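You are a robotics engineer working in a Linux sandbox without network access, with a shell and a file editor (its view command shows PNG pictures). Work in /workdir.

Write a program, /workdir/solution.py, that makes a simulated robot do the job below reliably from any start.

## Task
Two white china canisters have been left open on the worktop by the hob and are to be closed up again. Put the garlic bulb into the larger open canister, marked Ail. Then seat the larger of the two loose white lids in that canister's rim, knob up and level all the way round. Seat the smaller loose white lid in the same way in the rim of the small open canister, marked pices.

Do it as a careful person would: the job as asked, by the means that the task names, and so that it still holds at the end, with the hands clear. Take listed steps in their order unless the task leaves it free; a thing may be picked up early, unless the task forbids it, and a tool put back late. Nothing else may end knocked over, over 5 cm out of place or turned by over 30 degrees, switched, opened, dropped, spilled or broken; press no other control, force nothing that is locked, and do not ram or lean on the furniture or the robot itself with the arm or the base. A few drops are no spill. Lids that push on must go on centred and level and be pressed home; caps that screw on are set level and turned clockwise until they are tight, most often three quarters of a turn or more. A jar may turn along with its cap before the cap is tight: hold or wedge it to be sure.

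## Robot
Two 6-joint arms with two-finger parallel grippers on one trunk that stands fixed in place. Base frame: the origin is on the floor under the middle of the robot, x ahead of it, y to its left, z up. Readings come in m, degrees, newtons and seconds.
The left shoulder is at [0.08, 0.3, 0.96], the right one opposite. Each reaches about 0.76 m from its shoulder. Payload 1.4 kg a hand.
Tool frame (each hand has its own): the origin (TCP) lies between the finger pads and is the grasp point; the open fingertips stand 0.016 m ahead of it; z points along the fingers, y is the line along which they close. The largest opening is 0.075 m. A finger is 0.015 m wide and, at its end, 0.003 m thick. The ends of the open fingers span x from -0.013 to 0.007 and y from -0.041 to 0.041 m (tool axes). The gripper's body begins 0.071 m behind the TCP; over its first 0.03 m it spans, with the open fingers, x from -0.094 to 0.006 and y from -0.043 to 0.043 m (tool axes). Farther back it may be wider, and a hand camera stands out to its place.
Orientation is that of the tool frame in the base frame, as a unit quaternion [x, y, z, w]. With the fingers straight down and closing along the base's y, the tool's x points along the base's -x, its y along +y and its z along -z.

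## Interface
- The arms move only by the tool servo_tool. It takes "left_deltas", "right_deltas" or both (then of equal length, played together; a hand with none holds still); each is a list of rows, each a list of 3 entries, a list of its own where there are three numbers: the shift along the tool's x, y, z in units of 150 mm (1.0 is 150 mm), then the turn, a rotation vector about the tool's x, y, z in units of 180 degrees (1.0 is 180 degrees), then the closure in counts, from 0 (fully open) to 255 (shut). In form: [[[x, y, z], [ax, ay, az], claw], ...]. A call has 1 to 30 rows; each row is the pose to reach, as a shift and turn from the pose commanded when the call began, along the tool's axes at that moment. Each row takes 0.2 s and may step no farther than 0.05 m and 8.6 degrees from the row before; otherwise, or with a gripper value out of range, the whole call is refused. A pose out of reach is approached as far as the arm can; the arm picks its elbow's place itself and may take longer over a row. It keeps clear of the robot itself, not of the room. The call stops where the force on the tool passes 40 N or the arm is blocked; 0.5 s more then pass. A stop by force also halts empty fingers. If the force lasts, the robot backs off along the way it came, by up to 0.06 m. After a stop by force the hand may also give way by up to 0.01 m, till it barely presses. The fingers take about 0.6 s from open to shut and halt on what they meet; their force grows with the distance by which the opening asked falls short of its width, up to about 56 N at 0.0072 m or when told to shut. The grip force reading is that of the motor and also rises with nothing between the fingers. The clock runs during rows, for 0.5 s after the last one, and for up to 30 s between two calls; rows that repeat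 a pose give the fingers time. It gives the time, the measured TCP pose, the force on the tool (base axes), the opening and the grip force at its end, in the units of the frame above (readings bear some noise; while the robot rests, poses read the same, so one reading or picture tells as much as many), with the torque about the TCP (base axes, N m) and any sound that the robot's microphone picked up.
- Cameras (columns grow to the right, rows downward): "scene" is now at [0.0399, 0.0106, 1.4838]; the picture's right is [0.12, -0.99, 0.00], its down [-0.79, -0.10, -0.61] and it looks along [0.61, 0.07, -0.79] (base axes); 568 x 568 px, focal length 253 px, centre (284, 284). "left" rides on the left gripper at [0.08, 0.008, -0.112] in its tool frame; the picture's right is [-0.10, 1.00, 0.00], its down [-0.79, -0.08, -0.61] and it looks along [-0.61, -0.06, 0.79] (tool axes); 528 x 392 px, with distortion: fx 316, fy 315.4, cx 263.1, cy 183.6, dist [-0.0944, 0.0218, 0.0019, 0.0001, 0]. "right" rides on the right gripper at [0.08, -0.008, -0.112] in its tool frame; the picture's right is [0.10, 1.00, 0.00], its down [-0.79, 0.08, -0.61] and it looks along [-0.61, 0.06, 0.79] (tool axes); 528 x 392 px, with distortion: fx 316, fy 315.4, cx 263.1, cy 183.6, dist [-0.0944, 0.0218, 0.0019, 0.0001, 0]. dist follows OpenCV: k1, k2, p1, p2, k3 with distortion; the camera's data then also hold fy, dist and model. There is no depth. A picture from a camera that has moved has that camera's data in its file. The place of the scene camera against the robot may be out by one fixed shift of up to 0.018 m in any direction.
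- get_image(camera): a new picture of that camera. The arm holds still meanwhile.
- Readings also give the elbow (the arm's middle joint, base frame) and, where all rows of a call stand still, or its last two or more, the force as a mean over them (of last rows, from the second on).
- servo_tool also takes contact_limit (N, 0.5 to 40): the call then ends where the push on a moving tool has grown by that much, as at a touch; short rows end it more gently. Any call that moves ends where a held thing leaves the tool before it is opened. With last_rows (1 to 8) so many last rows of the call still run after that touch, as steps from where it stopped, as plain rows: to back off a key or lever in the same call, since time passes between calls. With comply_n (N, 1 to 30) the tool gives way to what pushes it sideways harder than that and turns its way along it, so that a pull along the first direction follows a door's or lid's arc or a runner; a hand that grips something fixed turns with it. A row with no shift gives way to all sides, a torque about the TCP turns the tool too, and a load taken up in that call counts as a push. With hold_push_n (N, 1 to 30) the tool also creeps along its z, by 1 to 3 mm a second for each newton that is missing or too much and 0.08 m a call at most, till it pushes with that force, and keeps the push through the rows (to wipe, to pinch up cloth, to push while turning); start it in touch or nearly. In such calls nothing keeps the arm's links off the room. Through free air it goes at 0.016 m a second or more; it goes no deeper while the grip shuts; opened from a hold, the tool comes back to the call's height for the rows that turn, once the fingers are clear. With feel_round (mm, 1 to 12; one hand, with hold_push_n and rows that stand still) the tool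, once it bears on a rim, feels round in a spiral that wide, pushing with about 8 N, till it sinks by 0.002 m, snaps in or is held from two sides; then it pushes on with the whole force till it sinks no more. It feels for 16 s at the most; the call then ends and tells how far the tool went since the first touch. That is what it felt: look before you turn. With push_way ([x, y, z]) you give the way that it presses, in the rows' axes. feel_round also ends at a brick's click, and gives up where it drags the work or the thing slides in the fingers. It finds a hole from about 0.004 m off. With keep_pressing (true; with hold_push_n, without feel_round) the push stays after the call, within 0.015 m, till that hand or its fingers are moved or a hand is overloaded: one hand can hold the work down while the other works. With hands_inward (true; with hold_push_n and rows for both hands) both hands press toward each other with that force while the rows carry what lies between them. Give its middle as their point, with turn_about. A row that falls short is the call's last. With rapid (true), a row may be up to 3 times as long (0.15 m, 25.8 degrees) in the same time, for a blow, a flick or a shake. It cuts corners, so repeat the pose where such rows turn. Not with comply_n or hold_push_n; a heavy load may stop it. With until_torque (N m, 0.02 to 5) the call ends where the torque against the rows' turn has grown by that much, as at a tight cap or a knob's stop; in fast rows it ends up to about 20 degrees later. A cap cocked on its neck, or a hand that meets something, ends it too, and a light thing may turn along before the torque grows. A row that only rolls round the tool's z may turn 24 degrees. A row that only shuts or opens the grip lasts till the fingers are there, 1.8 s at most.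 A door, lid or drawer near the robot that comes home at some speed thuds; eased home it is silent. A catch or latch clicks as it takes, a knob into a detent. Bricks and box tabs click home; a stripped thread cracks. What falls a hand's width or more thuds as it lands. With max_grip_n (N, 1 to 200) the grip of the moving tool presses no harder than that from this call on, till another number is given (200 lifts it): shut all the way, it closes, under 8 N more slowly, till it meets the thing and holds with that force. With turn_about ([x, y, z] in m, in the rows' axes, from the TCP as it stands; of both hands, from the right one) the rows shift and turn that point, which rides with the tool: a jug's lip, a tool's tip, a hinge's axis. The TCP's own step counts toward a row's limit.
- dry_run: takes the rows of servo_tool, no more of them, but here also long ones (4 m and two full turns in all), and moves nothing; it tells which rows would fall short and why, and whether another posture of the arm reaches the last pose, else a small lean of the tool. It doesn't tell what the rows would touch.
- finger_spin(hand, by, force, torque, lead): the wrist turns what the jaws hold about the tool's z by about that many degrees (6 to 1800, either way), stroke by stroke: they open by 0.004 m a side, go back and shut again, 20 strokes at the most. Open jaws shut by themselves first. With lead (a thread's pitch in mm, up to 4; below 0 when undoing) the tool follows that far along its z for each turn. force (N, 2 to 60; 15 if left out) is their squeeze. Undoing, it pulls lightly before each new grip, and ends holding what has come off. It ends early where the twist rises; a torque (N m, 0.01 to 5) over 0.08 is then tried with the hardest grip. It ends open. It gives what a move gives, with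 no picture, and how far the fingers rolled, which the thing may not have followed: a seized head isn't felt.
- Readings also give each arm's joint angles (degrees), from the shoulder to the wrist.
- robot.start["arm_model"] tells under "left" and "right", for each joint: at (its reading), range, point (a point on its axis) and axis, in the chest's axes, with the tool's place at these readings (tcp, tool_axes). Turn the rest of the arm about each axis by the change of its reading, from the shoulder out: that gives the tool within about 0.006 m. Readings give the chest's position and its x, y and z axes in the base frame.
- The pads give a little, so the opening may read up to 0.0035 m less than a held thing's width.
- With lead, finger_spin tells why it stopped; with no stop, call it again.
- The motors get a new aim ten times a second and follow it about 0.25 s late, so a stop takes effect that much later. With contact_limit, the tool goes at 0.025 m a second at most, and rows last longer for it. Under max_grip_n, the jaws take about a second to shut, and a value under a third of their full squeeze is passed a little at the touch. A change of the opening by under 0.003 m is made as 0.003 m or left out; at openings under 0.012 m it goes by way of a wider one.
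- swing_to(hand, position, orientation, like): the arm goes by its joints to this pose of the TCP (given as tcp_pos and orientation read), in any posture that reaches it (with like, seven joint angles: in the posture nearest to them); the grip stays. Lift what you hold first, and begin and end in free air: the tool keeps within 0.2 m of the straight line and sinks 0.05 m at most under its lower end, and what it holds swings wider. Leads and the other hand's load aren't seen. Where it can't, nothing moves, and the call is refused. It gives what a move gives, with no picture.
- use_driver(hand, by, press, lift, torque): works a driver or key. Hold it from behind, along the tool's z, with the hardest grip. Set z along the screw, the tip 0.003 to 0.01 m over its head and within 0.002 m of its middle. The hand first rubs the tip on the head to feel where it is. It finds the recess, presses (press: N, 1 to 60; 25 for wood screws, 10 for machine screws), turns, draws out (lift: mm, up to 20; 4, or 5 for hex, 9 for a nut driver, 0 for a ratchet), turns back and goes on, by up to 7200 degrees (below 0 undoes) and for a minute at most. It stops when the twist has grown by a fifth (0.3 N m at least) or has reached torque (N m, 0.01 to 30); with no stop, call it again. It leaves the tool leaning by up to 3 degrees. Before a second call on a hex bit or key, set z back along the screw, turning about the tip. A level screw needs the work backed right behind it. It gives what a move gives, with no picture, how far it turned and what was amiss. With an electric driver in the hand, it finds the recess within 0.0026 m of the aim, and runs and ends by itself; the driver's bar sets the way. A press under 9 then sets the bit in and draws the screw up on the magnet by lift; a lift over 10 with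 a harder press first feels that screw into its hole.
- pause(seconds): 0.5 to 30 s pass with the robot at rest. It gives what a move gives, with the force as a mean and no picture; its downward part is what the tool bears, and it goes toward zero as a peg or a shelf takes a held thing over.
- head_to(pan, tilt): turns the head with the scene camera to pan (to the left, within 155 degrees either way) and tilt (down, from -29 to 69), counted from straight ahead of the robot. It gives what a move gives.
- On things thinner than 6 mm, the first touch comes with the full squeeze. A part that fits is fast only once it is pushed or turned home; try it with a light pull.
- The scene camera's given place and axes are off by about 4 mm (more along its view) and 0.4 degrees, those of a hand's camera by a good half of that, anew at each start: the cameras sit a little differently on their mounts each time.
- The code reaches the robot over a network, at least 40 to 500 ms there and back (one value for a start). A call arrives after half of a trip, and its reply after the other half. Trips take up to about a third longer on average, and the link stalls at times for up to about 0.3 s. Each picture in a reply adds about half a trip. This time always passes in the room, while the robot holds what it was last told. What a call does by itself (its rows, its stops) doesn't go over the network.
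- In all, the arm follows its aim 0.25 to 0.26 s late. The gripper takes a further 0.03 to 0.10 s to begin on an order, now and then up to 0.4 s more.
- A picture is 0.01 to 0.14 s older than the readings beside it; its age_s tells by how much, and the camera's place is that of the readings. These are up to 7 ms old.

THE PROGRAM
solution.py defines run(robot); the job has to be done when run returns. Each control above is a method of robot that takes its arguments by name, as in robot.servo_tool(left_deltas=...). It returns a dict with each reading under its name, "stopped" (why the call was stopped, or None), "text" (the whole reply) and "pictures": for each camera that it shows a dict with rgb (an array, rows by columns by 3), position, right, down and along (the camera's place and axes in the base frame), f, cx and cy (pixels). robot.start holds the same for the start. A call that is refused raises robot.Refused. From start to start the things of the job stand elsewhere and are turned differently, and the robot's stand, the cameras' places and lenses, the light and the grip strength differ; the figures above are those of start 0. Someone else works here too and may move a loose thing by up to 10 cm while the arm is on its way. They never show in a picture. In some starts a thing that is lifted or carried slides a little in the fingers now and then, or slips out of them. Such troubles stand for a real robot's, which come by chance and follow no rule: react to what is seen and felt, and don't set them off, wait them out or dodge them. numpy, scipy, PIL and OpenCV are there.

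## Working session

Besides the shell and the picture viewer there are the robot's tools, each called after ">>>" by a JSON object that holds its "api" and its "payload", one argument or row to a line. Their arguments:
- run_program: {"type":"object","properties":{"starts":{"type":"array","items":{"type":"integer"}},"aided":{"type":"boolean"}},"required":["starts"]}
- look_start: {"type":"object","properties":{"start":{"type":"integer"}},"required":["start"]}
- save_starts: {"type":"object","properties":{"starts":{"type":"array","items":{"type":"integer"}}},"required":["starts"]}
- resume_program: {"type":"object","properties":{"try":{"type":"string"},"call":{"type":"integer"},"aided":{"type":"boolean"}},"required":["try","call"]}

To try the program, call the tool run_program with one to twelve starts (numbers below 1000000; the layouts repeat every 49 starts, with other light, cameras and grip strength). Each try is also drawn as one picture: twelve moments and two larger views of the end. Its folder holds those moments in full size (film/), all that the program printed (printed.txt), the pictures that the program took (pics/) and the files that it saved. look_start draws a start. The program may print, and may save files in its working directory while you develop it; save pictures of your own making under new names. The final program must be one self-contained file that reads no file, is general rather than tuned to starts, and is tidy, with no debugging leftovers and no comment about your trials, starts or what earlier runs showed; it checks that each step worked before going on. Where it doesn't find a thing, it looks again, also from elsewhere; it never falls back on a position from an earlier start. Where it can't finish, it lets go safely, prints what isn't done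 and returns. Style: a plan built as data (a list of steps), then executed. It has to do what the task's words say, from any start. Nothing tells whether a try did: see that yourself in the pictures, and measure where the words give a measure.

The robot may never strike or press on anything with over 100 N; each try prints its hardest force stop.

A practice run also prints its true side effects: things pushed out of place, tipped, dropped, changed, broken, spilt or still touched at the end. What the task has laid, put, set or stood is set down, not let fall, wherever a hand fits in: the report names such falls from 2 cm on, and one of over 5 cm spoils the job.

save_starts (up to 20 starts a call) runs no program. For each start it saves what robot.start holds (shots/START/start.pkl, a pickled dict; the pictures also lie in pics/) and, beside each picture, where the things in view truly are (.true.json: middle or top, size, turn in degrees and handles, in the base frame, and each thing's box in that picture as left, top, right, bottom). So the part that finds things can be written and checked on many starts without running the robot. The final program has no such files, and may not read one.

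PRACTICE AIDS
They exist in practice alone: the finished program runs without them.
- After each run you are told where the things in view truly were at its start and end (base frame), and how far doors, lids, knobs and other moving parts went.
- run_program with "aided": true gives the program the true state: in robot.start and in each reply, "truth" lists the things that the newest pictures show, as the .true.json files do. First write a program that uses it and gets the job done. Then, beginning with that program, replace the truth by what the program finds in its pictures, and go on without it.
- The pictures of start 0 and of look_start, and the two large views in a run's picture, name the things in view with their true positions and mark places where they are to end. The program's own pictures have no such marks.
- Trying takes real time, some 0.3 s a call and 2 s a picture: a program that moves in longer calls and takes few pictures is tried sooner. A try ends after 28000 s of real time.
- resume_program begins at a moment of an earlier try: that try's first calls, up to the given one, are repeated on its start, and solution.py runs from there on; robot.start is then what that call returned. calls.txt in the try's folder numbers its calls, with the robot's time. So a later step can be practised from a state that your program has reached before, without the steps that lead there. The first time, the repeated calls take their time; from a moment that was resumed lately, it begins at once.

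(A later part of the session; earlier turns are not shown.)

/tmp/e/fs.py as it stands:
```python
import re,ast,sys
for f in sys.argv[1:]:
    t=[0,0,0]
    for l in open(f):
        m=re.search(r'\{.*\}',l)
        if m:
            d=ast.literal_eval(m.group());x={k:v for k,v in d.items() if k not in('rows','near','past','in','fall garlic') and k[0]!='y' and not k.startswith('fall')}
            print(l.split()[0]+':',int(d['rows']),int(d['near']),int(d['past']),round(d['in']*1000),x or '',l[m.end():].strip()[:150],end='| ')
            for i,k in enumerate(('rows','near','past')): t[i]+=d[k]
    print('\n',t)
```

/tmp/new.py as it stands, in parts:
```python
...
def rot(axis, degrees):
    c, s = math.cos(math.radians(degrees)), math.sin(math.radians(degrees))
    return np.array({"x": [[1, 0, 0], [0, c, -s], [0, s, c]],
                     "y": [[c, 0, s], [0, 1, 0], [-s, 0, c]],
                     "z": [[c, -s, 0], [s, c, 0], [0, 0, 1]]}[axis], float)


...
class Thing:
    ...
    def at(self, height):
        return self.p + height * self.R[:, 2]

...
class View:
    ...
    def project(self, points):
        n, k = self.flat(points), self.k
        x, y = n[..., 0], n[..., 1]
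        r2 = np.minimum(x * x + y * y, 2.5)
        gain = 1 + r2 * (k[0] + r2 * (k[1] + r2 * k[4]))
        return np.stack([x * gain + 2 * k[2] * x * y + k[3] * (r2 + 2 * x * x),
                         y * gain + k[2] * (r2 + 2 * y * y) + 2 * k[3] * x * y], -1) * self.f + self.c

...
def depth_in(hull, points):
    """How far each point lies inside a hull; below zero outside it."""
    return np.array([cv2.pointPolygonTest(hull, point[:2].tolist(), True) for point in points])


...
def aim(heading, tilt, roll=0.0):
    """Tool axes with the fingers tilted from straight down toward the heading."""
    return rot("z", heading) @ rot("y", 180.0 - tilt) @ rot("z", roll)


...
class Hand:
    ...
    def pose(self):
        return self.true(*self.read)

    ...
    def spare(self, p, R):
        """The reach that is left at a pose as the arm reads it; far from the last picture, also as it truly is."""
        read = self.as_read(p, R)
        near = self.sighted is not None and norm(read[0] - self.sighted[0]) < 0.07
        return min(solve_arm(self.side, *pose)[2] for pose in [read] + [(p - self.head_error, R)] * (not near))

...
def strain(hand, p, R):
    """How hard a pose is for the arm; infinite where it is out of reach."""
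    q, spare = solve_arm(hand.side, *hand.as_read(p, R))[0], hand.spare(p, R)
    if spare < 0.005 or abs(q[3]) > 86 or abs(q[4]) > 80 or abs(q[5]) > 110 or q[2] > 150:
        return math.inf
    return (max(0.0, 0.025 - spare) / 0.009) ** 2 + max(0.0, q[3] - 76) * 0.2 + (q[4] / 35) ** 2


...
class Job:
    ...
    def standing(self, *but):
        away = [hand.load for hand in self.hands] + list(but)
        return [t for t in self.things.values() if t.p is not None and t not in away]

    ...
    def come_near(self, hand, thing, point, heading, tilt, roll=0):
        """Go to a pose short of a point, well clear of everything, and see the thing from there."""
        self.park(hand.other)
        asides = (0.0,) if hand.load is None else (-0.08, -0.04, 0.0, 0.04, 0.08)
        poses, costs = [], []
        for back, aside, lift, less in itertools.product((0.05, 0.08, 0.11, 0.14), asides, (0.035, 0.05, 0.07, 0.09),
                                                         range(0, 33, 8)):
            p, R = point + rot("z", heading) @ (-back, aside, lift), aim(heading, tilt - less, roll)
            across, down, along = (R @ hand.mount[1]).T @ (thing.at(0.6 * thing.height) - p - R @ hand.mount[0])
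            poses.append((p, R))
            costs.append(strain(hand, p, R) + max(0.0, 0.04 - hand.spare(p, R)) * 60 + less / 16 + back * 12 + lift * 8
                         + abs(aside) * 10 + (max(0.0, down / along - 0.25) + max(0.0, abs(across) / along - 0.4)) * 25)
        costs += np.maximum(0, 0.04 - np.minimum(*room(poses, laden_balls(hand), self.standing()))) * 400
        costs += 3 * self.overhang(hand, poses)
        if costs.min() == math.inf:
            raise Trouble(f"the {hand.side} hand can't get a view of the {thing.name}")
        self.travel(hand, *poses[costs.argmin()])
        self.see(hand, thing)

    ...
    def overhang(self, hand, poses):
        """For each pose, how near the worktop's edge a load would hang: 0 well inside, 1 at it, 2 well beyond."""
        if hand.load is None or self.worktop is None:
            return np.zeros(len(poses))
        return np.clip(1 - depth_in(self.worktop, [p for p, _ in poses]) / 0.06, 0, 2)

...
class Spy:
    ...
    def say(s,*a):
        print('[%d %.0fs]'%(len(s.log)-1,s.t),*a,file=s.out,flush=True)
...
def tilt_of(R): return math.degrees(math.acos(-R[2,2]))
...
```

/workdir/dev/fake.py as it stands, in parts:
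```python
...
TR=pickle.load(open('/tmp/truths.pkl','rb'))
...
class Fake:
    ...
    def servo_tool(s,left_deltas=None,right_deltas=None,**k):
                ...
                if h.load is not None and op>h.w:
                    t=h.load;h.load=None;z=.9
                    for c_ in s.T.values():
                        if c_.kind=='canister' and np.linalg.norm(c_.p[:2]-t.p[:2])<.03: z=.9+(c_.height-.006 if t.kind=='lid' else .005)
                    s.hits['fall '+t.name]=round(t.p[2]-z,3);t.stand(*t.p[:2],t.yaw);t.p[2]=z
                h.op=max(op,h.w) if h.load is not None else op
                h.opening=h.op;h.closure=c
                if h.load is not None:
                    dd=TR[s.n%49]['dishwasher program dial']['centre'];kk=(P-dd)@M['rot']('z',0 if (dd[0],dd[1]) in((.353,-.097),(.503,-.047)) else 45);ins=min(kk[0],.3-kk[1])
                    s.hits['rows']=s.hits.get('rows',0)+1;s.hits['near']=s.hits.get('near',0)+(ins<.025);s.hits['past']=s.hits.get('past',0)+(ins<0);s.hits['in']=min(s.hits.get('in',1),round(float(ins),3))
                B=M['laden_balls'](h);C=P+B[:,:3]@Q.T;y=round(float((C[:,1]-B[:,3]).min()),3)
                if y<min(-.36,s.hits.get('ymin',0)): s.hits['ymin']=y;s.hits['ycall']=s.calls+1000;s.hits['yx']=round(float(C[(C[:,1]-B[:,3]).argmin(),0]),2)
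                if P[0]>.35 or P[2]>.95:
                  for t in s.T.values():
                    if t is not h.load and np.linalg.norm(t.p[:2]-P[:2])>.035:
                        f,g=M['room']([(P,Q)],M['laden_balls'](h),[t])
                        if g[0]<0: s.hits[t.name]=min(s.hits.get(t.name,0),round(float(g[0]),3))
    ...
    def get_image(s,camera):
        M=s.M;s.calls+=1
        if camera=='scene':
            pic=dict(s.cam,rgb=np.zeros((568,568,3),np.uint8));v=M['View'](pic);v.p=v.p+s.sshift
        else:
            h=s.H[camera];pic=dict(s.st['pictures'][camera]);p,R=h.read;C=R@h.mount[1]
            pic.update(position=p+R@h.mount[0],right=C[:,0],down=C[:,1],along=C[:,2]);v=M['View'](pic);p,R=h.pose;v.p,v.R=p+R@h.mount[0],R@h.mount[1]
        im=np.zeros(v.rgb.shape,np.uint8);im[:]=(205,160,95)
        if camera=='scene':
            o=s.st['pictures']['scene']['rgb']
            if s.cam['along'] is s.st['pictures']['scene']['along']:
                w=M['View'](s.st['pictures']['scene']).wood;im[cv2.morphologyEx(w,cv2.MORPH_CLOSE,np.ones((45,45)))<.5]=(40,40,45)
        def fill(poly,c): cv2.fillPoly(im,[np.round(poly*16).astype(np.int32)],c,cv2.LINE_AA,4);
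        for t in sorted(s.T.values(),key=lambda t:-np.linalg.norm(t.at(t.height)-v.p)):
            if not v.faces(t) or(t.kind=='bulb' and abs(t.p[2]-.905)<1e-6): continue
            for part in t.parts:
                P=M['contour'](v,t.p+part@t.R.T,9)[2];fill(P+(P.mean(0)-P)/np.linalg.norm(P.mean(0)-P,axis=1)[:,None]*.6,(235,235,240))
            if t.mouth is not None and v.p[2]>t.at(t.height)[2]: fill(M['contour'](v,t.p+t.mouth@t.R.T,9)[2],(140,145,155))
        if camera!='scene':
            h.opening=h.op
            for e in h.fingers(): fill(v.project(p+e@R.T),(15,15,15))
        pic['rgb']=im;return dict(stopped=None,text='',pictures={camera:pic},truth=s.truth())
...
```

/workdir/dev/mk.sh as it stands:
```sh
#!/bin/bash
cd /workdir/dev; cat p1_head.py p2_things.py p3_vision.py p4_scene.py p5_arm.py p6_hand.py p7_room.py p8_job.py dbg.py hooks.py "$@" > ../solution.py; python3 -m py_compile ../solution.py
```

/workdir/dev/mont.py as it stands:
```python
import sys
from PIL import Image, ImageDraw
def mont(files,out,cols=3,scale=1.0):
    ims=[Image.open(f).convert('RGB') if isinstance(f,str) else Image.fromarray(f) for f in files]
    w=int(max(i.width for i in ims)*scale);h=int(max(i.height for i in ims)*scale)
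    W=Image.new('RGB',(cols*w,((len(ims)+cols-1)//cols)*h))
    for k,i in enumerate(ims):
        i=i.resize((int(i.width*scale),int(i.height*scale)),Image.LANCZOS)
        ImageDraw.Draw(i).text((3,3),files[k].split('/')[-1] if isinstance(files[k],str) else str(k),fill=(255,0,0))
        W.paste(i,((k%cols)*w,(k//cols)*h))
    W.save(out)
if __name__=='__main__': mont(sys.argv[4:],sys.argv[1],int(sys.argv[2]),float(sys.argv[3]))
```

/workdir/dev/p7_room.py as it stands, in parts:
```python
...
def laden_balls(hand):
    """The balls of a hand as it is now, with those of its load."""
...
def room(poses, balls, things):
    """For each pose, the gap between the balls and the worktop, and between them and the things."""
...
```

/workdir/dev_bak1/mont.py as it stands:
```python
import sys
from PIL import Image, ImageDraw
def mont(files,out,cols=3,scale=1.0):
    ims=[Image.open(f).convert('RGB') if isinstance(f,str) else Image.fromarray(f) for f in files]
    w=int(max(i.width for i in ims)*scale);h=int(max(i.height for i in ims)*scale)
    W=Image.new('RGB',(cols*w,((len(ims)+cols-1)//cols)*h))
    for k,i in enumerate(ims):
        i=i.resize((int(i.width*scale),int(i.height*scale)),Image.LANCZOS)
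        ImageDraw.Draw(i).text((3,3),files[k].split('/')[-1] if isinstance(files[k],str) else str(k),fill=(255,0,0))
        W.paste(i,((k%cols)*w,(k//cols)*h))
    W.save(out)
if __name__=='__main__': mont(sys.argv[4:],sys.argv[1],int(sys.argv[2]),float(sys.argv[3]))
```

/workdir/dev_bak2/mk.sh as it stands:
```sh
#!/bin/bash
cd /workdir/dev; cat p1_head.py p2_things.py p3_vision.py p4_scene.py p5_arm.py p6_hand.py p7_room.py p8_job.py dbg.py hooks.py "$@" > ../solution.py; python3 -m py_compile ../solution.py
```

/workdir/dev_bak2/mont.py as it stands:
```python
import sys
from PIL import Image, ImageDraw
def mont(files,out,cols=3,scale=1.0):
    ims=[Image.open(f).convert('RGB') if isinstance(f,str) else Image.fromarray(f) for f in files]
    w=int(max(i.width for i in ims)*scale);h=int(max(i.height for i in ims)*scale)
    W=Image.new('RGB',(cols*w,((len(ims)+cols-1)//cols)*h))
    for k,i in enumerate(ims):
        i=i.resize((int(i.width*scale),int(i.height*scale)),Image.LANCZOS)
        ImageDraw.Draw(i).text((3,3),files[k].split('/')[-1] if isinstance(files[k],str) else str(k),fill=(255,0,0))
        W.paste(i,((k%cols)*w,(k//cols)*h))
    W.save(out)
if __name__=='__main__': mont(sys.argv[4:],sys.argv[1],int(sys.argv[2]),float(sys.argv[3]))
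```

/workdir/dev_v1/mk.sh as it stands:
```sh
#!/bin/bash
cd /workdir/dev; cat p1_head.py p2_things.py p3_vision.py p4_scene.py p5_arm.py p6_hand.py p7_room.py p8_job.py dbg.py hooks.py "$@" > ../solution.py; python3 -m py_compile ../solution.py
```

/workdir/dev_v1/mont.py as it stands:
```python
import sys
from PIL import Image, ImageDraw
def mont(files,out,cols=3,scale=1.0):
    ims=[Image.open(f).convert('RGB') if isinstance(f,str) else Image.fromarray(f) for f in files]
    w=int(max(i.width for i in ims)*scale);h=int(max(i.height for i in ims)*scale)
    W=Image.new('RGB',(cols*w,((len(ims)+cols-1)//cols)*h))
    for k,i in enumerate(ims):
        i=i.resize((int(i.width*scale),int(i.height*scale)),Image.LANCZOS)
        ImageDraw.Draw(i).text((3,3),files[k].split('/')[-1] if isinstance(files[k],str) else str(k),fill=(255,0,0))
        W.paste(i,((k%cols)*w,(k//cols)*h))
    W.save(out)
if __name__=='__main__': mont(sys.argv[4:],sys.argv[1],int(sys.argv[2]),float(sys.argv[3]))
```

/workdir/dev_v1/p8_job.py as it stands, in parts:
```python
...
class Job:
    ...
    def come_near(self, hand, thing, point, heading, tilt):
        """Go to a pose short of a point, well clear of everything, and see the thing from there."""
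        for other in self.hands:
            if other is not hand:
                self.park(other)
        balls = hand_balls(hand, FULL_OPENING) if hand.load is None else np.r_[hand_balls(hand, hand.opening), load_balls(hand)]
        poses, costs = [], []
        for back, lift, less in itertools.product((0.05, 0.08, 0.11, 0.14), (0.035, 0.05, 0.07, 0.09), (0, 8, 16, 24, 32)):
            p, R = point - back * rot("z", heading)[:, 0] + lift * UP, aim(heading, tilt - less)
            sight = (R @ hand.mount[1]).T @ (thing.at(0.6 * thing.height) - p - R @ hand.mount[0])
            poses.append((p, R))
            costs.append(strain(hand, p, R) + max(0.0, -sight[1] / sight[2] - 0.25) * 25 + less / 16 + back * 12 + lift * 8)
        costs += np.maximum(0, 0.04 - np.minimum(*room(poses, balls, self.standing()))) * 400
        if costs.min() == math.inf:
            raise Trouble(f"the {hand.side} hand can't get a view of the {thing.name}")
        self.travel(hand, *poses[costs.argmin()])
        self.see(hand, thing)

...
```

```bash
cd /tmp/fake; for n in 4 5 8 10; do grep -m1 -B7 "TROUBLE" $n/dbg.txt | grep -v send | cut -c1-220; done; f=""; for n in 4 5 8 10; do k=$(grep -m1 TROUBLE $n/dbg.txt | sed 's/^\[\([0-9]*\) .*/\1/'); f="$f $(ls $n/d$(printf %03d $k)_*)"; done; python3 /workdir/dev/mont.py /tmp/m4.png 2 0.55 $f
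```

```text
[18 30s] look left sc:0.99/0.45 shift [-3.7 -5.5  6.6] twist [ 0.9 -2.  -0. ] tilt 41 s28 LOAD 0.99 0.64 grip [-0.1 -0.   1.9] lean 0.0 yaw -0 TRUE [0.641, 0.266, 0.965] yaw -118 tilt 0 z 0
[18 30s] PUT [-34.9  76. ] tilt now 41
[20 35s] look left  shift [-3.7 -5.5  6.6] twist [ 0.9 -2.  -0. ] tilt 76 s40 LOAD 0.99 0.64 grip [-0.1 -0.   1.9] lean 35.0 yaw -19 TRUE [0.603, -0.073, 1.096] yaw -137 tilt 34 z 0
[20 35s] TROUBLE the left hand doesn't see the large canister where it was
[38 61s] look right sl:0.98/1.00 shift [  6.2 -12.5   3.3] twist [ 2.4  0.8 -1.8] tilt 53 s123 LOAD 1.00 0.64 grip [-0.1 -0.   1.7] lean 0.1 yaw -8 TRUE [0.41, 0.108, 0.966] yaw -12 tilt 0 z 0
[38 61s] PUT [ 2.9 80. ] tilt now 53
[40 67s] look right  shift [  6.2 -12.5   3.3] twist [ 2.4  0.8 -1.8] tilt 80 s43 LOAD 1.00 0.64 grip [-0.1 -0.   1.7] lean 27.0 yaw -53 TRUE [0.729, -0.256, 1.096] yaw -57 tilt 27 z 0
[40 67s] TROUBLE the right hand doesn't see the large canister where it was
[93 156s] look left sc:0.99/0.69 shift [-10.8 -14.9  -5.9] twist [-0.3 -3.3 -0.1] tilt 59 s72 LOAD 0.61 0.72 grip [-2.3 -0.   5.3] lean 1.7 yaw 61 TRUE [0.607, 0.079, 0.958] yaw -30 tilt 0 z 0
[93 156s] PUT [-26.8  84. ] tilt now 59
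[95 159s] look left  shift [-10.8 -14.9  -5.9] twist [-0.3 -3.3 -0.1] tilt 84 s45 LOAD 0.95 0.72 grip [-0.2  0.   2.5] lean 25.2 yaw 34 TRUE [0.696, 0.034, 1.059] yaw -57 tilt 24 z 0
[95 159s] TROUBLE the left hand doesn't see the small canister where it was
[18 30s] look left sc:0.99/0.15 shift [-1.7 -3.3 -3.2] twist [ 0.3 -0.3  0.3] tilt 53 s44 LOAD 0.99 0.66 grip [-0.1 -0.   2.2] lean 0.3 yaw 0 TRUE [0.672, 0.212, 0.965] yaw 172 tilt 0 z 0
[18 30s] PUT [-33.7  80. ] tilt now 53
[20 35s] look left sc:0.97/0.20 shift [-1.6 -3.5 -3.1] twist [ 0.4 -0.3  0.4] tilt 80 s41 LOAD 0.99 0.66 grip [-0.1 -0.   2.2] lean 26.8 yaw -26 TRUE [0.616, -0.072, 1.096] yaw 146 tilt 26 z 0
[20 35s] TROUBLE the left hand doesn't see the large canister where it was
```

View /tmp/m4.png

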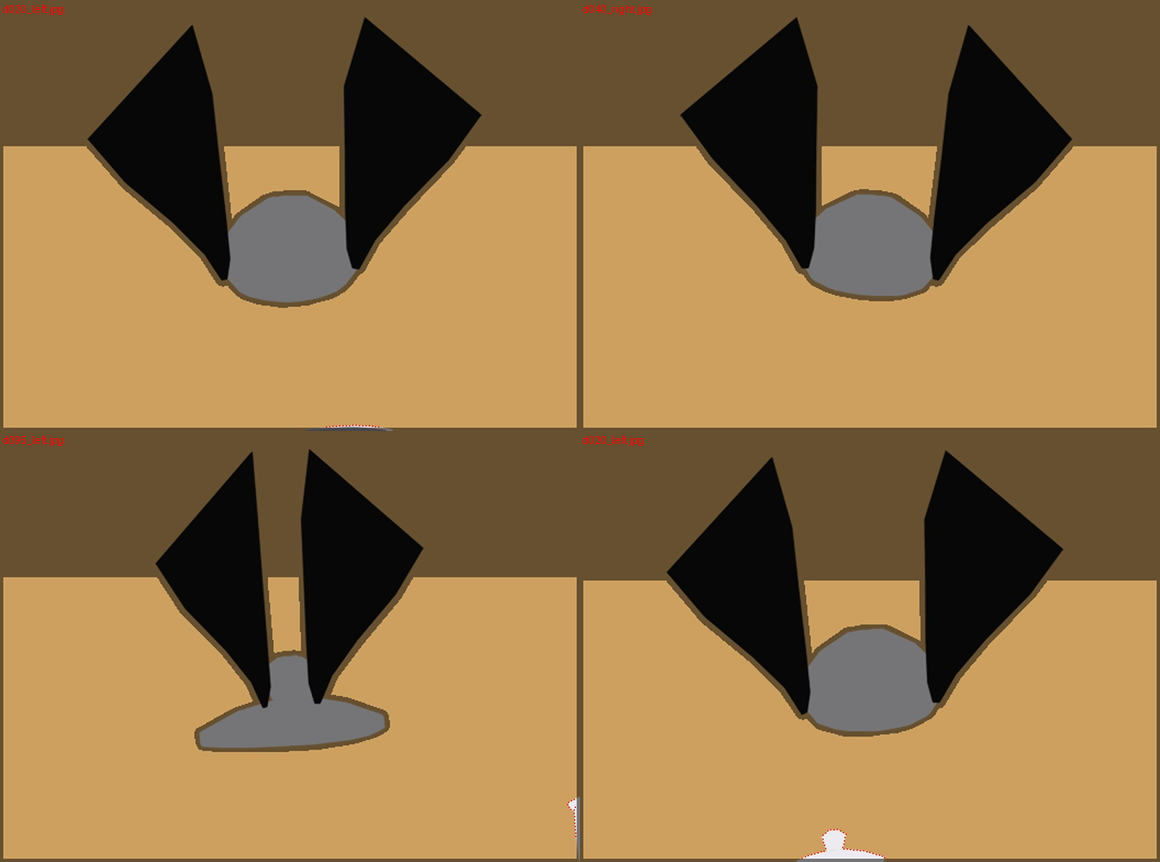

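```bash
cd /workdir/dev; python3 - <<'E'
s=open('p8_job.py').read()
a=s.index("            across, down, along =");b=s.index("        costs += np.maximum(0, 0.04 - np.minimum(*room")
s=s[:a]+'''            sight = (R @ hand.mount[1]).T @ (thing.at(0.6 * thing.height) - p - R @ hand.mount[0])
            off_centre = max(0.0, -sight[1] / sight[2] - 0.25) + max(0.0, abs(sight[0] / sight[2]) - 0.4)
            poses.append((p, R))
            costs.append(strain(hand, p, R) + max(0.0, 0.04 - hand.spare(p, R)) * 60 + less / 16 + back * 12 + lift * 8
                         + abs(aside) * 10 + off_centre * 25)
'''+s[b:]
open('p8_job.py','w').write(s)
E
./mk.sh; cp ../solution.py /tmp/new.py
SRC=/tmp/new.py OMP_NUM_THREADS=1 timeout 570 python3 fake.py $(seq 0 23) > /tmp/fake_new.txt 2>&1; python3 /tmp/e/fs.py /tmp/fake_new.txt
```

```text
0: 233 27 17 -73  | 1: 197 13 0 12  | 2: 181 19 13 -92  | 3: 235 6 0 0  | 4: 270 29 23 -59  | 5: 264 35 23 -35  | 6: 273 70 50 -83  | 7: 259 21 7 -13  | 8: 307 63 19 -38 {'top': -0.01, 'topcall': 32.0, 'topx': 0.52} | 9: 273 69 41 -71  | 10: 219 23 14 -50  | 11: 234 0 0 101  | 12: 208 24 18 -44  | 13: 216 39 26 -111  | 14: 237 110 27 -100  | 15: 190 2 0 23  | 16: 253 54 34 -71  | 17: 317 19 1 0  | 18: 208 6 0 7  | 19: 313 3 0 18  | 20: 196 0 0 31  | 21: 277 0 0 36  | 22: 273 33 24 -93  | 23: 235 28 15 -90  | 
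 [5868.0, 693.0, 352.0]
```

```bash
cd /workdir/dev; cat > x6.py <<'E'

_cn=Job.come_near
def cn(self,hand,thing,point,heading,tilt,roll=0):
    if hand.load is not None:
        rows=[];poses=[]
        for back, aside, lift, less in itertools.product((0.02,0.05, 0.08, 0.11, 0.14), (-.12,-0.08, -0.04, 0.0, 0.04, 0.08,.12), (0.035, 0.05, 0.07, 0.09),range(0, 41, 8)):
            p, R = point + rot("z", heading) @ (-back, aside, lift), aim(heading, tilt - less, roll)
            s = (R @ hand.mount[1]).T @ (thing.at(0.6 * thing.height) - p - R @ hand.mount[0]);poses.append((p,R))
            rows.append([back*100,aside*100,lift*100,tilt-less,strain(hand,p,R),-s[1]/s[2]*100,s[0]/s[2]*100])
        rows=np.c_[rows,np.minimum(*room(poses,laden_balls(hand),self.standing()))*1000,depth_in(self.worktop,[p for p,_ in poses])*1000]
        G.say('VIEW',hand.side,thing.name,'heading %.0f tilt %.0f depth of can %.0f'%(heading,tilt,1000*depth_in(self.worktop,[thing.p])[0]))
        ok=rows[(rows[:,4]<4)&(rows[:,7]>30)&(np.abs(rows[:,6])<60)]
        for lo in(-200,0,30):
            k=ok[ok[:,8]>lo]
            if len(k): G.say('VIEW   depth>%d'%lo,k[k[:,5].argmin()] if lo>-200 else k[np.abs(k[:,5]-25).argmin()])
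    _cn(self,hand,thing,point,heading,tilt,roll)
    if hand.load is not None: G.say('VIEW   chosen',(hand.pose[0]-point)@rot('z',heading)*100,'tilt %.0f'%tilt_of(hand.pose[1]),'depth %.0f'%(1000*depth_in(self.worktop,[hand.pose[0]])[0]),'shown %.2f'%thing.shown)
Job.come_near=cn
_fr=find_route
def find_route(h,goal,things,pe,*a):
    path=_fr(h,goal,things,pe,*a)
    if h.load is not None: G.say('ROUTE',' '.join('%.0f'%(1000*d) for d in depth_in(pe.__self__.worktop,[p for p,_ in path])))
    return path
E
./mk.sh x6.py; OMP_NUM_THREADS=1 python3 fake.py 0 2 6 9 13 14 >/dev/null; for n in 0 2 6 9 13 14; do echo == $n; grep "VIEW\|ROUTE" /tmp/fake/$n/dbg.txt | cut -d' ' -f3- | awk '/ROUTE/{m=999;for(i=2;i<=NF;i++) if($i<m)m=$i; if(m<30)print;next}{print}' | grep -v "small can" | head -24 | cut -c1-170; done
```

```text
== 0
VIEW left large canister heading -40 tilt 68 depth of can 252
VIEW   depth>-200 [ 14.    8.    3.5  44.    2.7  29.4 -26.1  95.3 279.5]
VIEW   depth>0 [ 14.    8.    3.5  44.    2.7  29.4 -26.1  95.3 279.5]
VIEW   depth>30 [ 14.    8.    3.5  44.    2.7  29.4 -26.1  95.3 279.5]
VIEW   chosen [-13.9   0.    3.6] tilt 52 depth 206 shown 0.56
VIEW right large canister heading 20 tilt 41 depth of can 252
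VIEW   depth>-200 [ 14.    0.    3.5  33.    0.   24.5  -1.5  59.7 117.3]
VIEW   depth>0 [14.  -8.   3.5 25.   2.4 14.  22.5 52.  92.1]
VIEW   depth>30 [14.  -8.   3.5 25.   2.4 14.  22.5 52.  92.1]
VIEW   chosen [-13.9  -0.    3.6] tilt 33 depth 119 shown 0.22
VIEW   depth>-200 [ 14.    4.    3.5  36.9   0.   25.1 -11.7  90.1 170.8]
VIEW   depth>0 [ 14.    8.    3.5  28.9   3.9  15.7 -23.2 102.9 131.5]
VIEW   depth>30 [ 14.    8.    3.5  28.9   3.9  15.7 -23.2 102.9 131.5]
VIEW   chosen [-14.1   0.1   3.5] tilt 37 depth 209 shown 0.33
== 2
VIEW left large canister heading -34 tilt 53 depth of can 254
VIEW   depth>-200 [ 14.   12.    5.   37.    0.1  25.1 -37.1  78.9 266.2]
VIEW   depth>0 [ 14.   12.    3.5  29.    3.2  12.8 -35.7  64.2 266.2]
VIEW   depth>30 [ 14.   12.    3.5  29.    3.2  12.8 -35.7  64.2 266.2]
VIEW   chosen [-13.9   0.1   3.5] tilt 37 depth 172 shown 0.44
VIEW right large canister heading 45 tilt 41 depth of can 254
VIEW   depth>-200 [ 11.    8.    3.5  25.1   0.1  25.1 -29.2  52.  120.2]
VIEW   depth>0 [ 14.   12.    3.5  17.1   1.8  11.3 -40.7  93.5  75.7]
VIEW   depth>30 [ 14.   12.    3.5  17.1   1.8  11.3 -40.7  93.5  75.7]
VIEW   chosen [-13.9   0.1   3.6] tilt 33 depth 116 shown 0.20
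VIEW   depth>-200 [ 11.    8.    3.5  33.    0.4  25.  -27.   71.  103.9]
VIEW   depth>0 [ 14.    4.    3.5  17.    2.1   4.6  -9.4  89.1 114.4]
VIEW   depth>30 [ 14.    4.    3.5  17.    2.1   4.6  -9.4  89.1 114.4]
VIEW   chosen [-14.   -0.1   3.5] tilt 33 depth 145 shown 0.25
== 6
VIEW right large canister heading 10 tilt 53 depth of can 226
VIEW   depth>-200 [ 14.  -12.    5.   37.    1.3  25.2  37.   36.8  69.7]
VIEW   depth>0 [ 14.  -12.    3.5  37.    0.1  20.8  37.2  36.8  69.7]
VIEW   depth>30 [ 14.  -12.    3.5  37.    0.1  20.8  37.2  36.8  69.7]
VIEW   chosen [-13.8  -0.    3.5] tilt 37 depth 121 shown 0.45
VIEW right large canister heading 11 tilt 53 depth of can 226
VIEW   depth>-200 [ 14.  -12.    3.5  36.7   1.9  24.9  36.9  36.6  69.3]
VIEW   depth>0 [ 14.  -12.    3.5  36.7   1.9  24.9  36.9  36.6  69.3]
VIEW   depth>30 [ 14.  -12.    3.5  36.7   1.9  24.9  36.9  36.6  69.3]
VIEW   chosen [-13.8   0.    3.6] tilt 36 depth 121 shown 0.33
VIEW   depth>-200 [ 14.   12.    3.5  41.    0.   26.9 -38.1 125.5  66.4]
VIEW   depth>0 [ 14.   12.    3.5  41.    0.   26.9 -38.1 125.5  66.4]
VIEW   depth>30 [ 14.   12.    3.5  41.    0.   26.9 -38.1 125.5  66.4]
VIEW   chosen [-13.9   8.    3.5] tilt 41 depth 102 shown 0.72
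== 9
VIEW right large canister heading 7 tilt 50 depth of can 224
VIEW   depth>-200 [ 14.   12.    3.5  34.    0.1  24.7 -42.  112.7 164.1]
VIEW   depth>0 [14.  -8.   3.5 26.   4.  10.9 22.8 40.1 93.6]
VIEW   depth>30 [14.  -8.   3.5 26.   4.  10.9 22.8 40.1 93.6]
VIEW   chosen [-13.9   0.    3.5] tilt 34 depth 124 shown 0.42
VIEW right large canister heading 25 tilt 50 depth of can 224
VIEW   depth>-200 [ 14.    4.    3.5  33.9   0.   26.5 -14.4  55.9 116.2]
VIEW   depth>0 [ 14.   12.    3.5  25.9   2.4  20.2 -40.7  90.8 120.2]
VIEW   depth>30 [ 14.   12.    3.5  25.9   2.4  20.2 -40.7  90.8 120.2]
VIEW   chosen [-13.9   4.1   3.5] tilt 34 depth 117 shown 0.45
VIEW   depth>-200 [ 14.   12.    3.5  39.7   0.4  25.5 -38.3 126.1  90. ]
VIEW   depth>0 [ 14.    0.    3.5  31.7   3.5  20.7   1.6  84.4 207.3]
VIEW   depth>30 [ 14.    0.    3.5  31.7   3.5  20.7   1.6  84.4 207.3]
VIEW   chosen [-14.    0.    3.5] tilt 39 depth 207 shown 0.40
== 13
VIEW left large canister heading -38 tilt 80 depth of can 244
VIEW   depth>-200 [ 14.   12.    3.5  56.    1.1  41.3 -43.8  69.6 286.8]
VIEW   depth>0 [ 14.   12.    3.5  56.    1.1  41.3 -43.8  69.6 286.8]
VIEW   depth>30 [ 14.   12.    3.5  56.    1.1  41.3 -43.8  69.6 286.8]
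VIEW   chosen [-13.9   0.1   3.5] tilt 56 depth 224 shown 0.37
VIEW right large canister heading -1 tilt 53 depth of can 244
VIEW   depth>-200 [ 14.  -12.    3.5  36.8   0.   25.   36.9  53.   72.2]
VIEW   depth>0 [ 14.  -12.    3.5  28.8   0.5  16.8  35.   52.7  72.2]
VIEW   depth>30 [ 14.  -12.    3.5  28.8   0.5  16.8  35.   52.7  72.2]
VIEW   chosen [-14.   -8.    3.5] tilt 37 depth 103 shown 0.64
VIEW   depth>-200 [ 14.   -8.    3.5  33.3   0.1  25.2  28.1  99.8 199.9]
VIEW   depth>0 [ 14.   -4.    3.5  25.3   2.5  15.6  15.2  88.4 217. ]
VIEW   depth>30 [ 14.   -4.    3.5  25.3   2.5  15.6  15.2  88.4 217. ]
VIEW   chosen [-14.   -4.1   3.5] tilt 33 depth 218 shown 0.63
== 14
VIEW left large canister heading -34 tilt 65 depth of can 253
VIEW   depth>-200 [ 14.   12.    3.5  41.    3.   24.9 -38.7 106.9 279.4]
VIEW   depth>0 [ 14.   12.    3.5  41.    3.   24.9 -38.7 106.9 279.4]
VIEW   depth>30 [ 14.   12.    3.5  41.    3.   24.9 -38.7 106.9 279.4]
VIEW   chosen [-13.9   0.2   3.6] tilt 48 depth 181 shown 0.54
VIEW right large canister heading 16 tilt 41 depth of can 252
VIEW   depth>-200 [ 14.  -12.    5.   33.1   0.   25.1  35.5  35.4  69.8]
VIEW   depth>0 [ 14.  -12.    3.5  25.1   0.5  13.   34.2  38.8  69.8]
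VIEW   depth>30 [ 14.  -12.    3.5  25.1   0.5  13.   34.2  38.8  69.8]
VIEW   chosen [-13.9  -0.1   3.7] tilt 33 depth 117 shown 0.21
VIEW   depth>-200 [ 14.   -4.    3.5  38.    2.3  28.6  14.3  86.8 226.8]
VIEW   depth>0 [ 14.   -4.    3.5  38.    2.3  28.6  14.3  86.8 226.8]
VIEW   depth>30 [ 14.   -4.    3.5  38.    2.3  28.6  14.3  86.8 226.8]
VIEW   chosen [-13.9  -0.    3.5] tilt 46 depth 237 shown 0.38
```

```bash
cd /workdir/dev; python3 - <<'E'
s=open('fake.py').read()
a=s.index("            o=s.st['pictures']['scene']['rgb']");b=s.index("        def fill(")
s=s[:a]+'''            dd=TR[s.n%49]['dishwasher program dial']['centre'];K=M['rot']('z',0 if (dd[0],dd[1]) in((.353,-.097),(.503,-.047)) else 45)
            im[:]=(40,40,45);cv2.fillPoly(im,[np.round(v.project(np.array([(-.015,.315,0),(.6,.315,0),(.6,-.4,0),(-.015,-.4,0)])@K.T+(dd[0],dd[1],.9))).astype(np.int32)],(205,160,95))
'''+s[b:]
s=s.replace("ins=min(kk[0],.3-kk[1])","ins=min(kk[0],.3-kk[1])+.015")
open('fake.py','w').write(s)
E
./mk.sh x6.py; OMP_NUM_THREADS=1 python3 fake.py 0 2 6 9 13 14 >/tmp/fake_new.txt; python3 /tmp/e/fs.py /tmp/fake_new.txt; for n in 0 2 6 9 13 14; do echo == $n; grep "VIEW\|ROUTE" /tmp/fake/$n/dbg.txt | cut -d' ' -f3- | awk '/ROUTE/{m=999;for(i=2;i<=NF;i++) if($i<m)m=$i; if(m<20)print;next}{print}' | grep -v "depth>-200\|depth>0 " | cut -c1-170; done
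```

```text
0: 235 9 0 2  | 2: 183 13 10 -77  | 6: 258 31 14 -22  | 9: 266 29 12 -43  | 13: 181 13 10 -49  | 14: 231 25 15 -86  | 
 [1354.0, 120.0, 61.0]
== 0
VIEW left large canister heading -40 tilt 68 depth of can 69
VIEW   depth>30 [ 14.    8.    3.5  44.    2.6  29.4 -26.1  95.7 135.1]
VIEW   chosen [-13.9   4.    3.6] tilt 52 depth 96 shown 0.67
VIEW right large canister heading 21 tilt 41 depth of can 69
VIEW   depth>30 [  8.   12.    3.5  33.    1.6  42.5 -48.3  58.8  45.6]
ROUTE 45 41 34 23 8 -7 -19 -23
VIEW   chosen [-10.9   8.    3.6] tilt 33 depth 3 shown 0.42
ROUTE -19 -7 8 23 34 40 42
VIEW left small canister heading -14 tilt 52 depth of can 231
VIEW   depth>30 [ 14.    4.    3.5  28.5   3.3  16.4 -10.6  93.4 144.9]
VIEW   chosen [-14.1   0.1   3.5] tilt 36 depth 164 shown 0.33
== 2
VIEW left large canister heading -34 tilt 53 depth of can 64
VIEW   depth>30 [ 14.   12.    3.5  29.    3.2  12.8 -35.7  64.2 154.8]
VIEW   chosen [-13.9   4.1   3.5] tilt 37 depth 77 shown 0.54
VIEW right large canister heading 45 tilt 41 depth of can 64
VIEW   depth>30 [  2.    8.    3.5  33.1   1.   63.7 -38.5  42.8  43.6]
ROUTE 76 79 83 86 87 86 85 85 82 76 64 47 26 1 -24 -47 -65 -77 -81
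VIEW   chosen [-13.9   0.1   3.6] tilt 33 depth -75 shown 0.20
ROUTE -74 -55 -27 4 31 50 57
VIEW left small canister heading -35 tilt 41 depth of can 192
VIEW   depth>30 [14.   4.   3.5 16.9  2.1  4.6 -9.3 89.1 47.3]
VIEW   chosen [-11.   -0.1   3.5] tilt 25 depth 83 shown 0.25
== 6
VIEW right large canister heading 10 tilt 53 depth of can 48
VIEW   depth>30 [  8.   12.    3.5  45.    1.1  50.4 -52.8  72.6  51.1]
ROUTE 97 108 125 140 126 108 88 65 42 20 0 -15 -24 -27
VIEW   chosen [-13.9   8.    3.6] tilt 36 depth -20 shown 0.77
ROUTE -24 -14 0 14 26 34 38 39
VIEW right large canister heading 11 tilt 53 depth of can 49
VIEW   depth>30 [  8.   12.    3.5  52.6   0.1  66.3 -54.9  59.8  50.7]
ROUTE 108 101 89 72 52 29 7 -11 -23 -28
VIEW   chosen [-13.8   8.    3.6] tilt 36 depth -20 shown 0.62
ROUTE -24 -15 -2 11 22 30 34 35
VIEW left small canister heading -10 tilt 65 depth of can 205
VIEW   depth>30 [ 14.   12.    3.5  41.    0.   26.9 -38.1 125.4  67.2]
VIEW   chosen [-14.    8.1   3.5] tilt 41 depth 102 shown 0.71
== 9
VIEW right large canister heading 7 tilt 50 depth of can 61
VIEW   depth>30 [ 11.   12.    3.5  42.    0.1  39.3 -46.6  92.8  47.1]
ROUTE 165 175 190 185 168 148 124 99 73 49 28 12 2 -1
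VIEW   chosen [-13.9   8.    3.5] tilt 34 depth -0 shown 0.71
ROUTE 2 10 22 34 43 49 51 52
VIEW right large canister heading 25 tilt 50 depth of can 61
VIEW   depth>30 [  5.    8.    3.5  41.9   1.3  60.4 -36.7  43.4  41.6]
ROUTE 122 112 95 76 57 44 39 35 22 2 -20 -37 -43
VIEW   chosen [-13.9   8.2   3.5] tilt 34 depth -41 shown 0.63
ROUTE -38 -25 -6 15 34 48 56 59
VIEW left small canister heading -26 tilt 56 depth of can 236
VIEW   depth>30 [ 14.    0.    3.5  31.7   3.5  20.7   1.6  84.4 195. ]
VIEW   chosen [-14.1  -0.    3.5] tilt 40 depth 194 shown 0.40
== 13
VIEW left large canister heading -38 tilt 80 depth of can 61
VIEW   depth>30 [ 14.   12.    3.5  56.    1.2  41.3 -43.8  69.6 163.9]
VIEW   chosen [-13.9   4.    3.5] tilt 56 depth 85 shown 0.43
VIEW right large canister heading 5 tilt 53 depth of can 62
VIEW   depth>30 [ 14.   12.    3.5  44.9   0.3  41.9 -42.5  90.9  32.3]
ROUTE 38 41 42 41 38 37 35 28 17 1 -16 -31 -42 -46
VIEW   chosen [-13.8   0.    3.7] tilt 36 depth -44 shown 0.27
ROUTE -41 -25 -3 20 40 53 57
VIEW left small canister heading -35 tilt 50 depth of can 231
VIEW   depth>30 [ 14.   -4.    3.5  25.6   0.9  15.9  15.1  89.5 102.6]
VIEW   chosen [-14.   -0.1   3.5] tilt 34 depth 96 shown 0.31
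== 14
VIEW left large canister heading -34 tilt 65 depth of can 46
VIEW   depth>30 [ 14.   12.    3.5  41.    2.7  24.9 -38.7 106.6 132.6]
VIEW   chosen [-13.9   8.    3.6] tilt 49 depth 94 shown 0.73
VIEW right large canister heading 16 tilt 41 depth of can 45
VIEW   depth>30 [  5.    8.    3.5  41.    1.2  59.6 -36.9  48.6  37.2]
ROUTE 76 78 78 78 76 75 72 63 48 28 4 -20 -41 -55 -60
VIEW   chosen [-13.9  -0.    3.7] tilt 33 depth -79 shown 0.21
ROUTE -53 -36 -11 15 38 53 58
VIEW left small canister heading -20 tilt 62 depth of can 219
VIEW   depth>30 [ 14.    4.    3.5  38.    3.4  26.1 -12.2  87.3 155. ]
VIEW   chosen [-14.   -0.    3.5] tilt 46 depth 172 shown 0.41
```

```bash
cd /workdir/dev; python3 - <<'E'
s=open('p8_job.py').read()
a=s.index("        asides = (0.0,)");b=s.index("        if costs.min() == math.inf:")
s=s[:a]+'''        # A load is kept over the worktop, so it may have to come from the side.
        sides = [(0, 0)] + [(swing, share * swing) for swing in (-75, -50, -25, 25, 50, 75) for share in (0.1, 0.5)
                            if hand.load is not None]
        poses, costs = [], []
        for (swing, turned), back, lift, less in itertools.product(sides, (0.05, 0.08, 0.11, 0.14),
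                                                                   (0.035, 0.05, 0.07, 0.09), range(0, 33, 8)):
            p, R = point + rot("z", heading + swing) @ (-back, 0, lift), aim(heading + turned, tilt - less, roll)
            sight = (R @ hand.mount[1]).T @ (thing.at(0.6 * thing.height) - p - R @ hand.mount[0])
            off_centre = max(0.0, -sight[1] / sight[2] - 0.25) + max(0.0, abs(sight[0] / sight[2]) - 0.45)
            poses.append((p, R))
            costs.append(strain(hand, p, R) + max(0.0, 0.04 - hand.spare(p, R)) * 60 + less / 16 + back * 12 + lift * 8
                         + abs(swing) / 50 + abs(turned) / 30 + off_centre * 25)
        costs += np.maximum(0, 0.04 - np.minimum(*room(poses, laden_balls(hand), self.standing()))) * 400
        costs += 5 * self.overhang(hand, poses)
'''+s[b:]
open('p8_job.py','w').write(s)
E
cat > x6.py <<'E'

_cn=Job.come_near
def cn(self,hand,thing,point,heading,tilt,roll=0):
    _cn(self,hand,thing,point,heading,tilt,roll)
    if hand.load is not None:
        R=hand.pose[1];s=(R@hand.mount[1]).T@(thing.at(.6*thing.height)-hand.pose[0]-R@hand.mount[0])
        G.say('VIEW',hand.side,thing.name,'h %.0f t %.0f'%(heading,tilt),'can depth %.0f'%(1000*depth_in(self.worktop,[thing.p])[0]),(hand.pose[0]-point)@rot('z',heading)*100,'h %.0f t %.0f'%(math.degrees(math.atan2(R[1,2],R[0,2])),tilt_of(R)),'depth %.0f'%(1000*depth_in(self.worktop,[hand.pose[0]])[0]),'match %.2f shown %.2f'%(thing.match,thing.shown),'sight %.2f %.2f'%(-s[1]/s[2],s[0]/s[2]))
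Job.come_near=cn
_fr=find_route
def find_route(h,goal,things,pe,*a):
    path=_fr(h,goal,things,pe,*a)
    if h.load is not None: G.say('ROUTE',' '.join('%.0f'%(1000*d) for d in depth_in(pe.__self__.worktop,[p for p,_ in path])))
    return path
E
./mk.sh x6.py; cp ../solution.py /tmp/new.py; SRC=/tmp/new.py OMP_NUM_THREADS=1 timeout 570 python3 fake.py $(seq 0 23) > /tmp/fake_new.txt 2>&1; python3 /tmp/e/fs.py /tmp/fake_new.txt; for n in $(seq 0 23); do grep "VIEW\|ROUTE" /tmp/fake/$n/dbg.txt | cut -d' ' -f3- | awk -v n=$n '/ROUTE/{m=999;for(i=2;i<=NF;i++) if($i<m)m=$i; if(m<0)print n,$0;next}/right large/{print n,$0}' | cut -c1-170; done
```

```text
0: 230 0 0 31  | 1: 192 0 0 27  | 2: 186 0 0 27  | 3: 235 0 0 51  | 4: 263 3 0 22  | 5: 273 0 0 30  | 6: 265 17 8 -22  | 7: 257 0 0 55  | 8: 291 2 0 22 {'top': -0.01, 'topcall': 32.0, 'topx': 0.54} | 9: 251 6 0 14  | 10: 224 0 0 27  | 11: 239 0 0 116  | 12: 213 7 0 0  | 13: 203 9 0 13  | 14: 238 22 12 -46  | 15: 198 0 0 65  | 16: 245 6 0 6  | 17: 291 0 0 56  | 18: 209 0 0 59  | 19: 326 0 0 32  | 20: 206 0 0 46  | 21: 275 0 0 51  | 22: 262 8 0 3  | 23: 235 9 4 -8  | 
 [5807.0, 89.0, 24.0]
0 VIEW right large canister h 21 t 41 can depth 68 [-8.9 10.6  3.6] h -4 t 41 depth 31 match 0.98 shown 0.27 sight 0.38 -0.21
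2 VIEW right large canister h 45 t 41 can depth 64 [-3.6 13.4  3.5] h 8 t 33 depth 28 match 0.94 shown 0.52 sight 0.33 -0.31
3 VIEW right large canister h 22 t 62 can depth 145 [-12.6   5.9   3.6] h 19 t 46 depth 52 match 0.98 shown 0.35 sight 0.43 -0.19
4 VIEW right large canister h 12 t 56 can depth 98 [-12.5   5.9   3.6] h 9 t 47 depth 25 match 0.99 shown 0.35 sight 0.45 -0.19
5 VIEW right large canister h 3 t 80 can depth 85 [-12.7   5.9   3.6] h 0 t 64 depth 29 match 0.99 shown 0.40 sight 0.59 -0.20
5 VIEW right large canister h 3 t 80 can depth 84 [-12.7   5.9   3.6] h 0 t 64 depth 30 match 0.99 shown 0.34 sight 0.66 -0.20
6 VIEW right large canister h 10 t 53 can depth 49 [-8.9 10.7  3.5] h 5 t 45 depth 36 match 0.97 shown 0.72 sight 0.44 -0.40
6 ROUTE 108 100 87 71 56 45 41 39 33 22 9 -4 -16 -25 -28
6 VIEW right large canister h 10 t 53 can depth 49 [-12.5   5.9   3.7] h -2 t 44 depth -20 match 0.99 shown 0.20 sight 0.40 -0.11
6 ROUTE -23 -12 3 18 28 34 36
7 VIEW right large canister h 18 t 56 can depth 140 [-12.6   6.    3.5] h 15 t 40 depth 55 match 0.95 shown 0.46 sight 0.31 -0.20
7 VIEW right large canister h 12 t 56 can depth 140 [-12.7   5.8   3.6] h 10 t 47 depth 66 match 0.98 shown 0.27 sight 0.45 -0.20
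8 VIEW right large canister h 10 t 53 can depth 94 [-12.6   5.9   3.6] h 8 t 37 depth 24 match 0.98 shown 0.62 sight 0.28 -0.20
8 VIEW right large canister h -1 t 56 can depth 94 [-12.5   5.8   3.6] h -3 t 48 depth 49 match 0.99 shown 0.31 sight 0.46 -0.19
9 VIEW right large canister h 7 t 50 can depth 61 [-8.8 10.6  3.5] h 3 t 42 depth 56 match 0.97 shown 0.63 sight 0.41 -0.40
9 VIEW right large canister h 25 t 50 can depth 61 [-8.9 10.7  3.6] h -1 t 41 depth 15 match 0.99 shown 0.22 sight 0.39 -0.21
10 VIEW right large canister h 14 t 59 can depth 107 [-12.5   5.9   3.6] h 12 t 43 depth 29 match 1.00 shown 0.17 sight 0.39 -0.19
12 ROUTE 80 82 83 82 80 80 78 72 61 46 29 13 1 -3
12 VIEW right large canister h 37 t 50 can depth 110 [-10.9   0.1   3.6] h 37 t 42 depth 2 match 0.99 shown 0.19 sight 0.40 -0.00
13 VIEW right large canister h -1 t 53 can depth 61 [-12.6   6.    3.6] h -4 t 45 depth 18 match 0.99 shown 0.30 sight 0.42 -0.19
14 ROUTE 74 71 64 55 43 29 15 1 -11 -19 -21
14 VIEW right large canister h 16 t 41 can depth 46 [-12.6   5.8   3.5] h 14 t 33 depth -40 match 0.95 shown 0.56 sight 0.28 -0.19
14 ROUTE -16 -3 14 32 46 55 58
15 VIEW right large canister h 24 t 41 can depth 164 [-10.9   0.    3.5] h 24 t 25 depth 63 match 0.97 shown 0.24 sight 0.22 -0.02
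16 VIEW right large canister h 10 t 50 can depth 77 [-12.7   5.9   3.5] h 8 t 34 depth 7 match 0.98 shown 0.64 sight 0.25 -0.20
16 VIEW right large canister h 25 t 50 can depth 77 [-8.9 10.8  3.6] h -0 t 42 depth 30 match 0.99 shown 0.24 sight 0.39 -0.21
17 VIEW right large canister h 13 t 59 can depth 139 [-12.7   5.8   3.6] h 11 t 42 depth 62 match 0.96 shown 0.63 sight 0.34 -0.20
17 VIEW right large canister h 15 t 62 can depth 140 [-12.7   5.9   3.5] h 13 t 46 depth 59 match 0.99 shown 0.36 sight 0.42 -0.19
18 VIEW right large canister h 20 t 50 can depth 149 [-12.7   5.8   3.5] h 17 t 42 depth 60 match 0.99 shown 0.18 sight 0.38 -0.19
19 VIEW right large canister h 14 t 76 can depth 146 [-13.9  -0.    3.7] h 14 t 51 depth 81 match 0.96 shown 0.60 sight 0.41 0.00
19 VIEW right large canister h 6 t 76 can depth 146 [-13.9   0.    3.6] h 5 t 60 depth 94 match 0.94 shown 0.61 sight 0.56 0.02
21 VIEW right large canister h 29 t 70 can depth 186 [-13.9   0.    3.6] h 29 t 54 depth 53 match 0.99 shown 0.40 sight 0.49 0.00
22 VIEW right large canister h 27 t 41 can depth 56 [-8.9 10.7  3.5] h 2 t 33 depth 4 match 0.95 shown 0.58 sight 0.29 -0.22
23 ROUTE 96 95 93 89 85 84 81 72 59 43 26 10 0 -4
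23 VIEW right large canister h 11 t 59 can depth 64 [-12.4   5.9   3.6] h 9 t 51 depth -6 match 0.99 shown 0.39 sight 0.49 -0.19
```

```bash
cd /workdir/dev; (SRC=/tmp/new.py OMP_NUM_THREADS=1 python3 fake.py $(seq 24 48) > /tmp/fake_new2.txt 2>&1 &); cat r.sh v.sh
```

```text
#!/bin/bash
# summary of runs: r.sh PREFIX
for d in /workdir/runs/$1*; do python3 - $d <<'P'
import sys,re
d=sys.argv[1];L=open(d+'/dbg.txt').read().split('\n');out=[];last=None
for l in L:
    l=re.sub(r' +',' ',l).replace('[ ','[')
    if 'REL' in l: last=re.sub(r'.*REL est ','',re.sub(r' can \[.*','',l))
    elif 'PLAN' in l or 'TROUBLE' in l:
        if last: out.append('      '+last);last=None
        m=re.sub(r' off axis.*?(None|\(array.*)',lambda m:'' if m.group(1)=='None' else ' STAGE',l.replace('PLAN ','').replace(' off bearing',' ob'))
        if not out or m.split('] ',1)[1]!=out[-1].split('] ',1)[-1]: out.append(m[:130])
if last: out.append('      '+last)
print('==',d.split('/')[-1]);print('\n'.join(out))
P
done
#!/bin/bash
# brief view of a run: v.sh RUNDIR [from] [to] ; S=1 shows sends
awk -v a=${2:-0} -v b=${3:-9999} '{n=substr($1,2)+0} n>=a&&n<=b' /workdir/runs/$1*/dbg.txt | { if [ -z "$S" ]; then grep -v "send.* err" ; else cat; fi; } | sed -E 's/ +/ /g; s/\[ /[/g; s/ z \[[^]]*\]//; s/ can \[.*//; s/twist \[[^]]*\] //' | cut -c1-${W:-200}
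```

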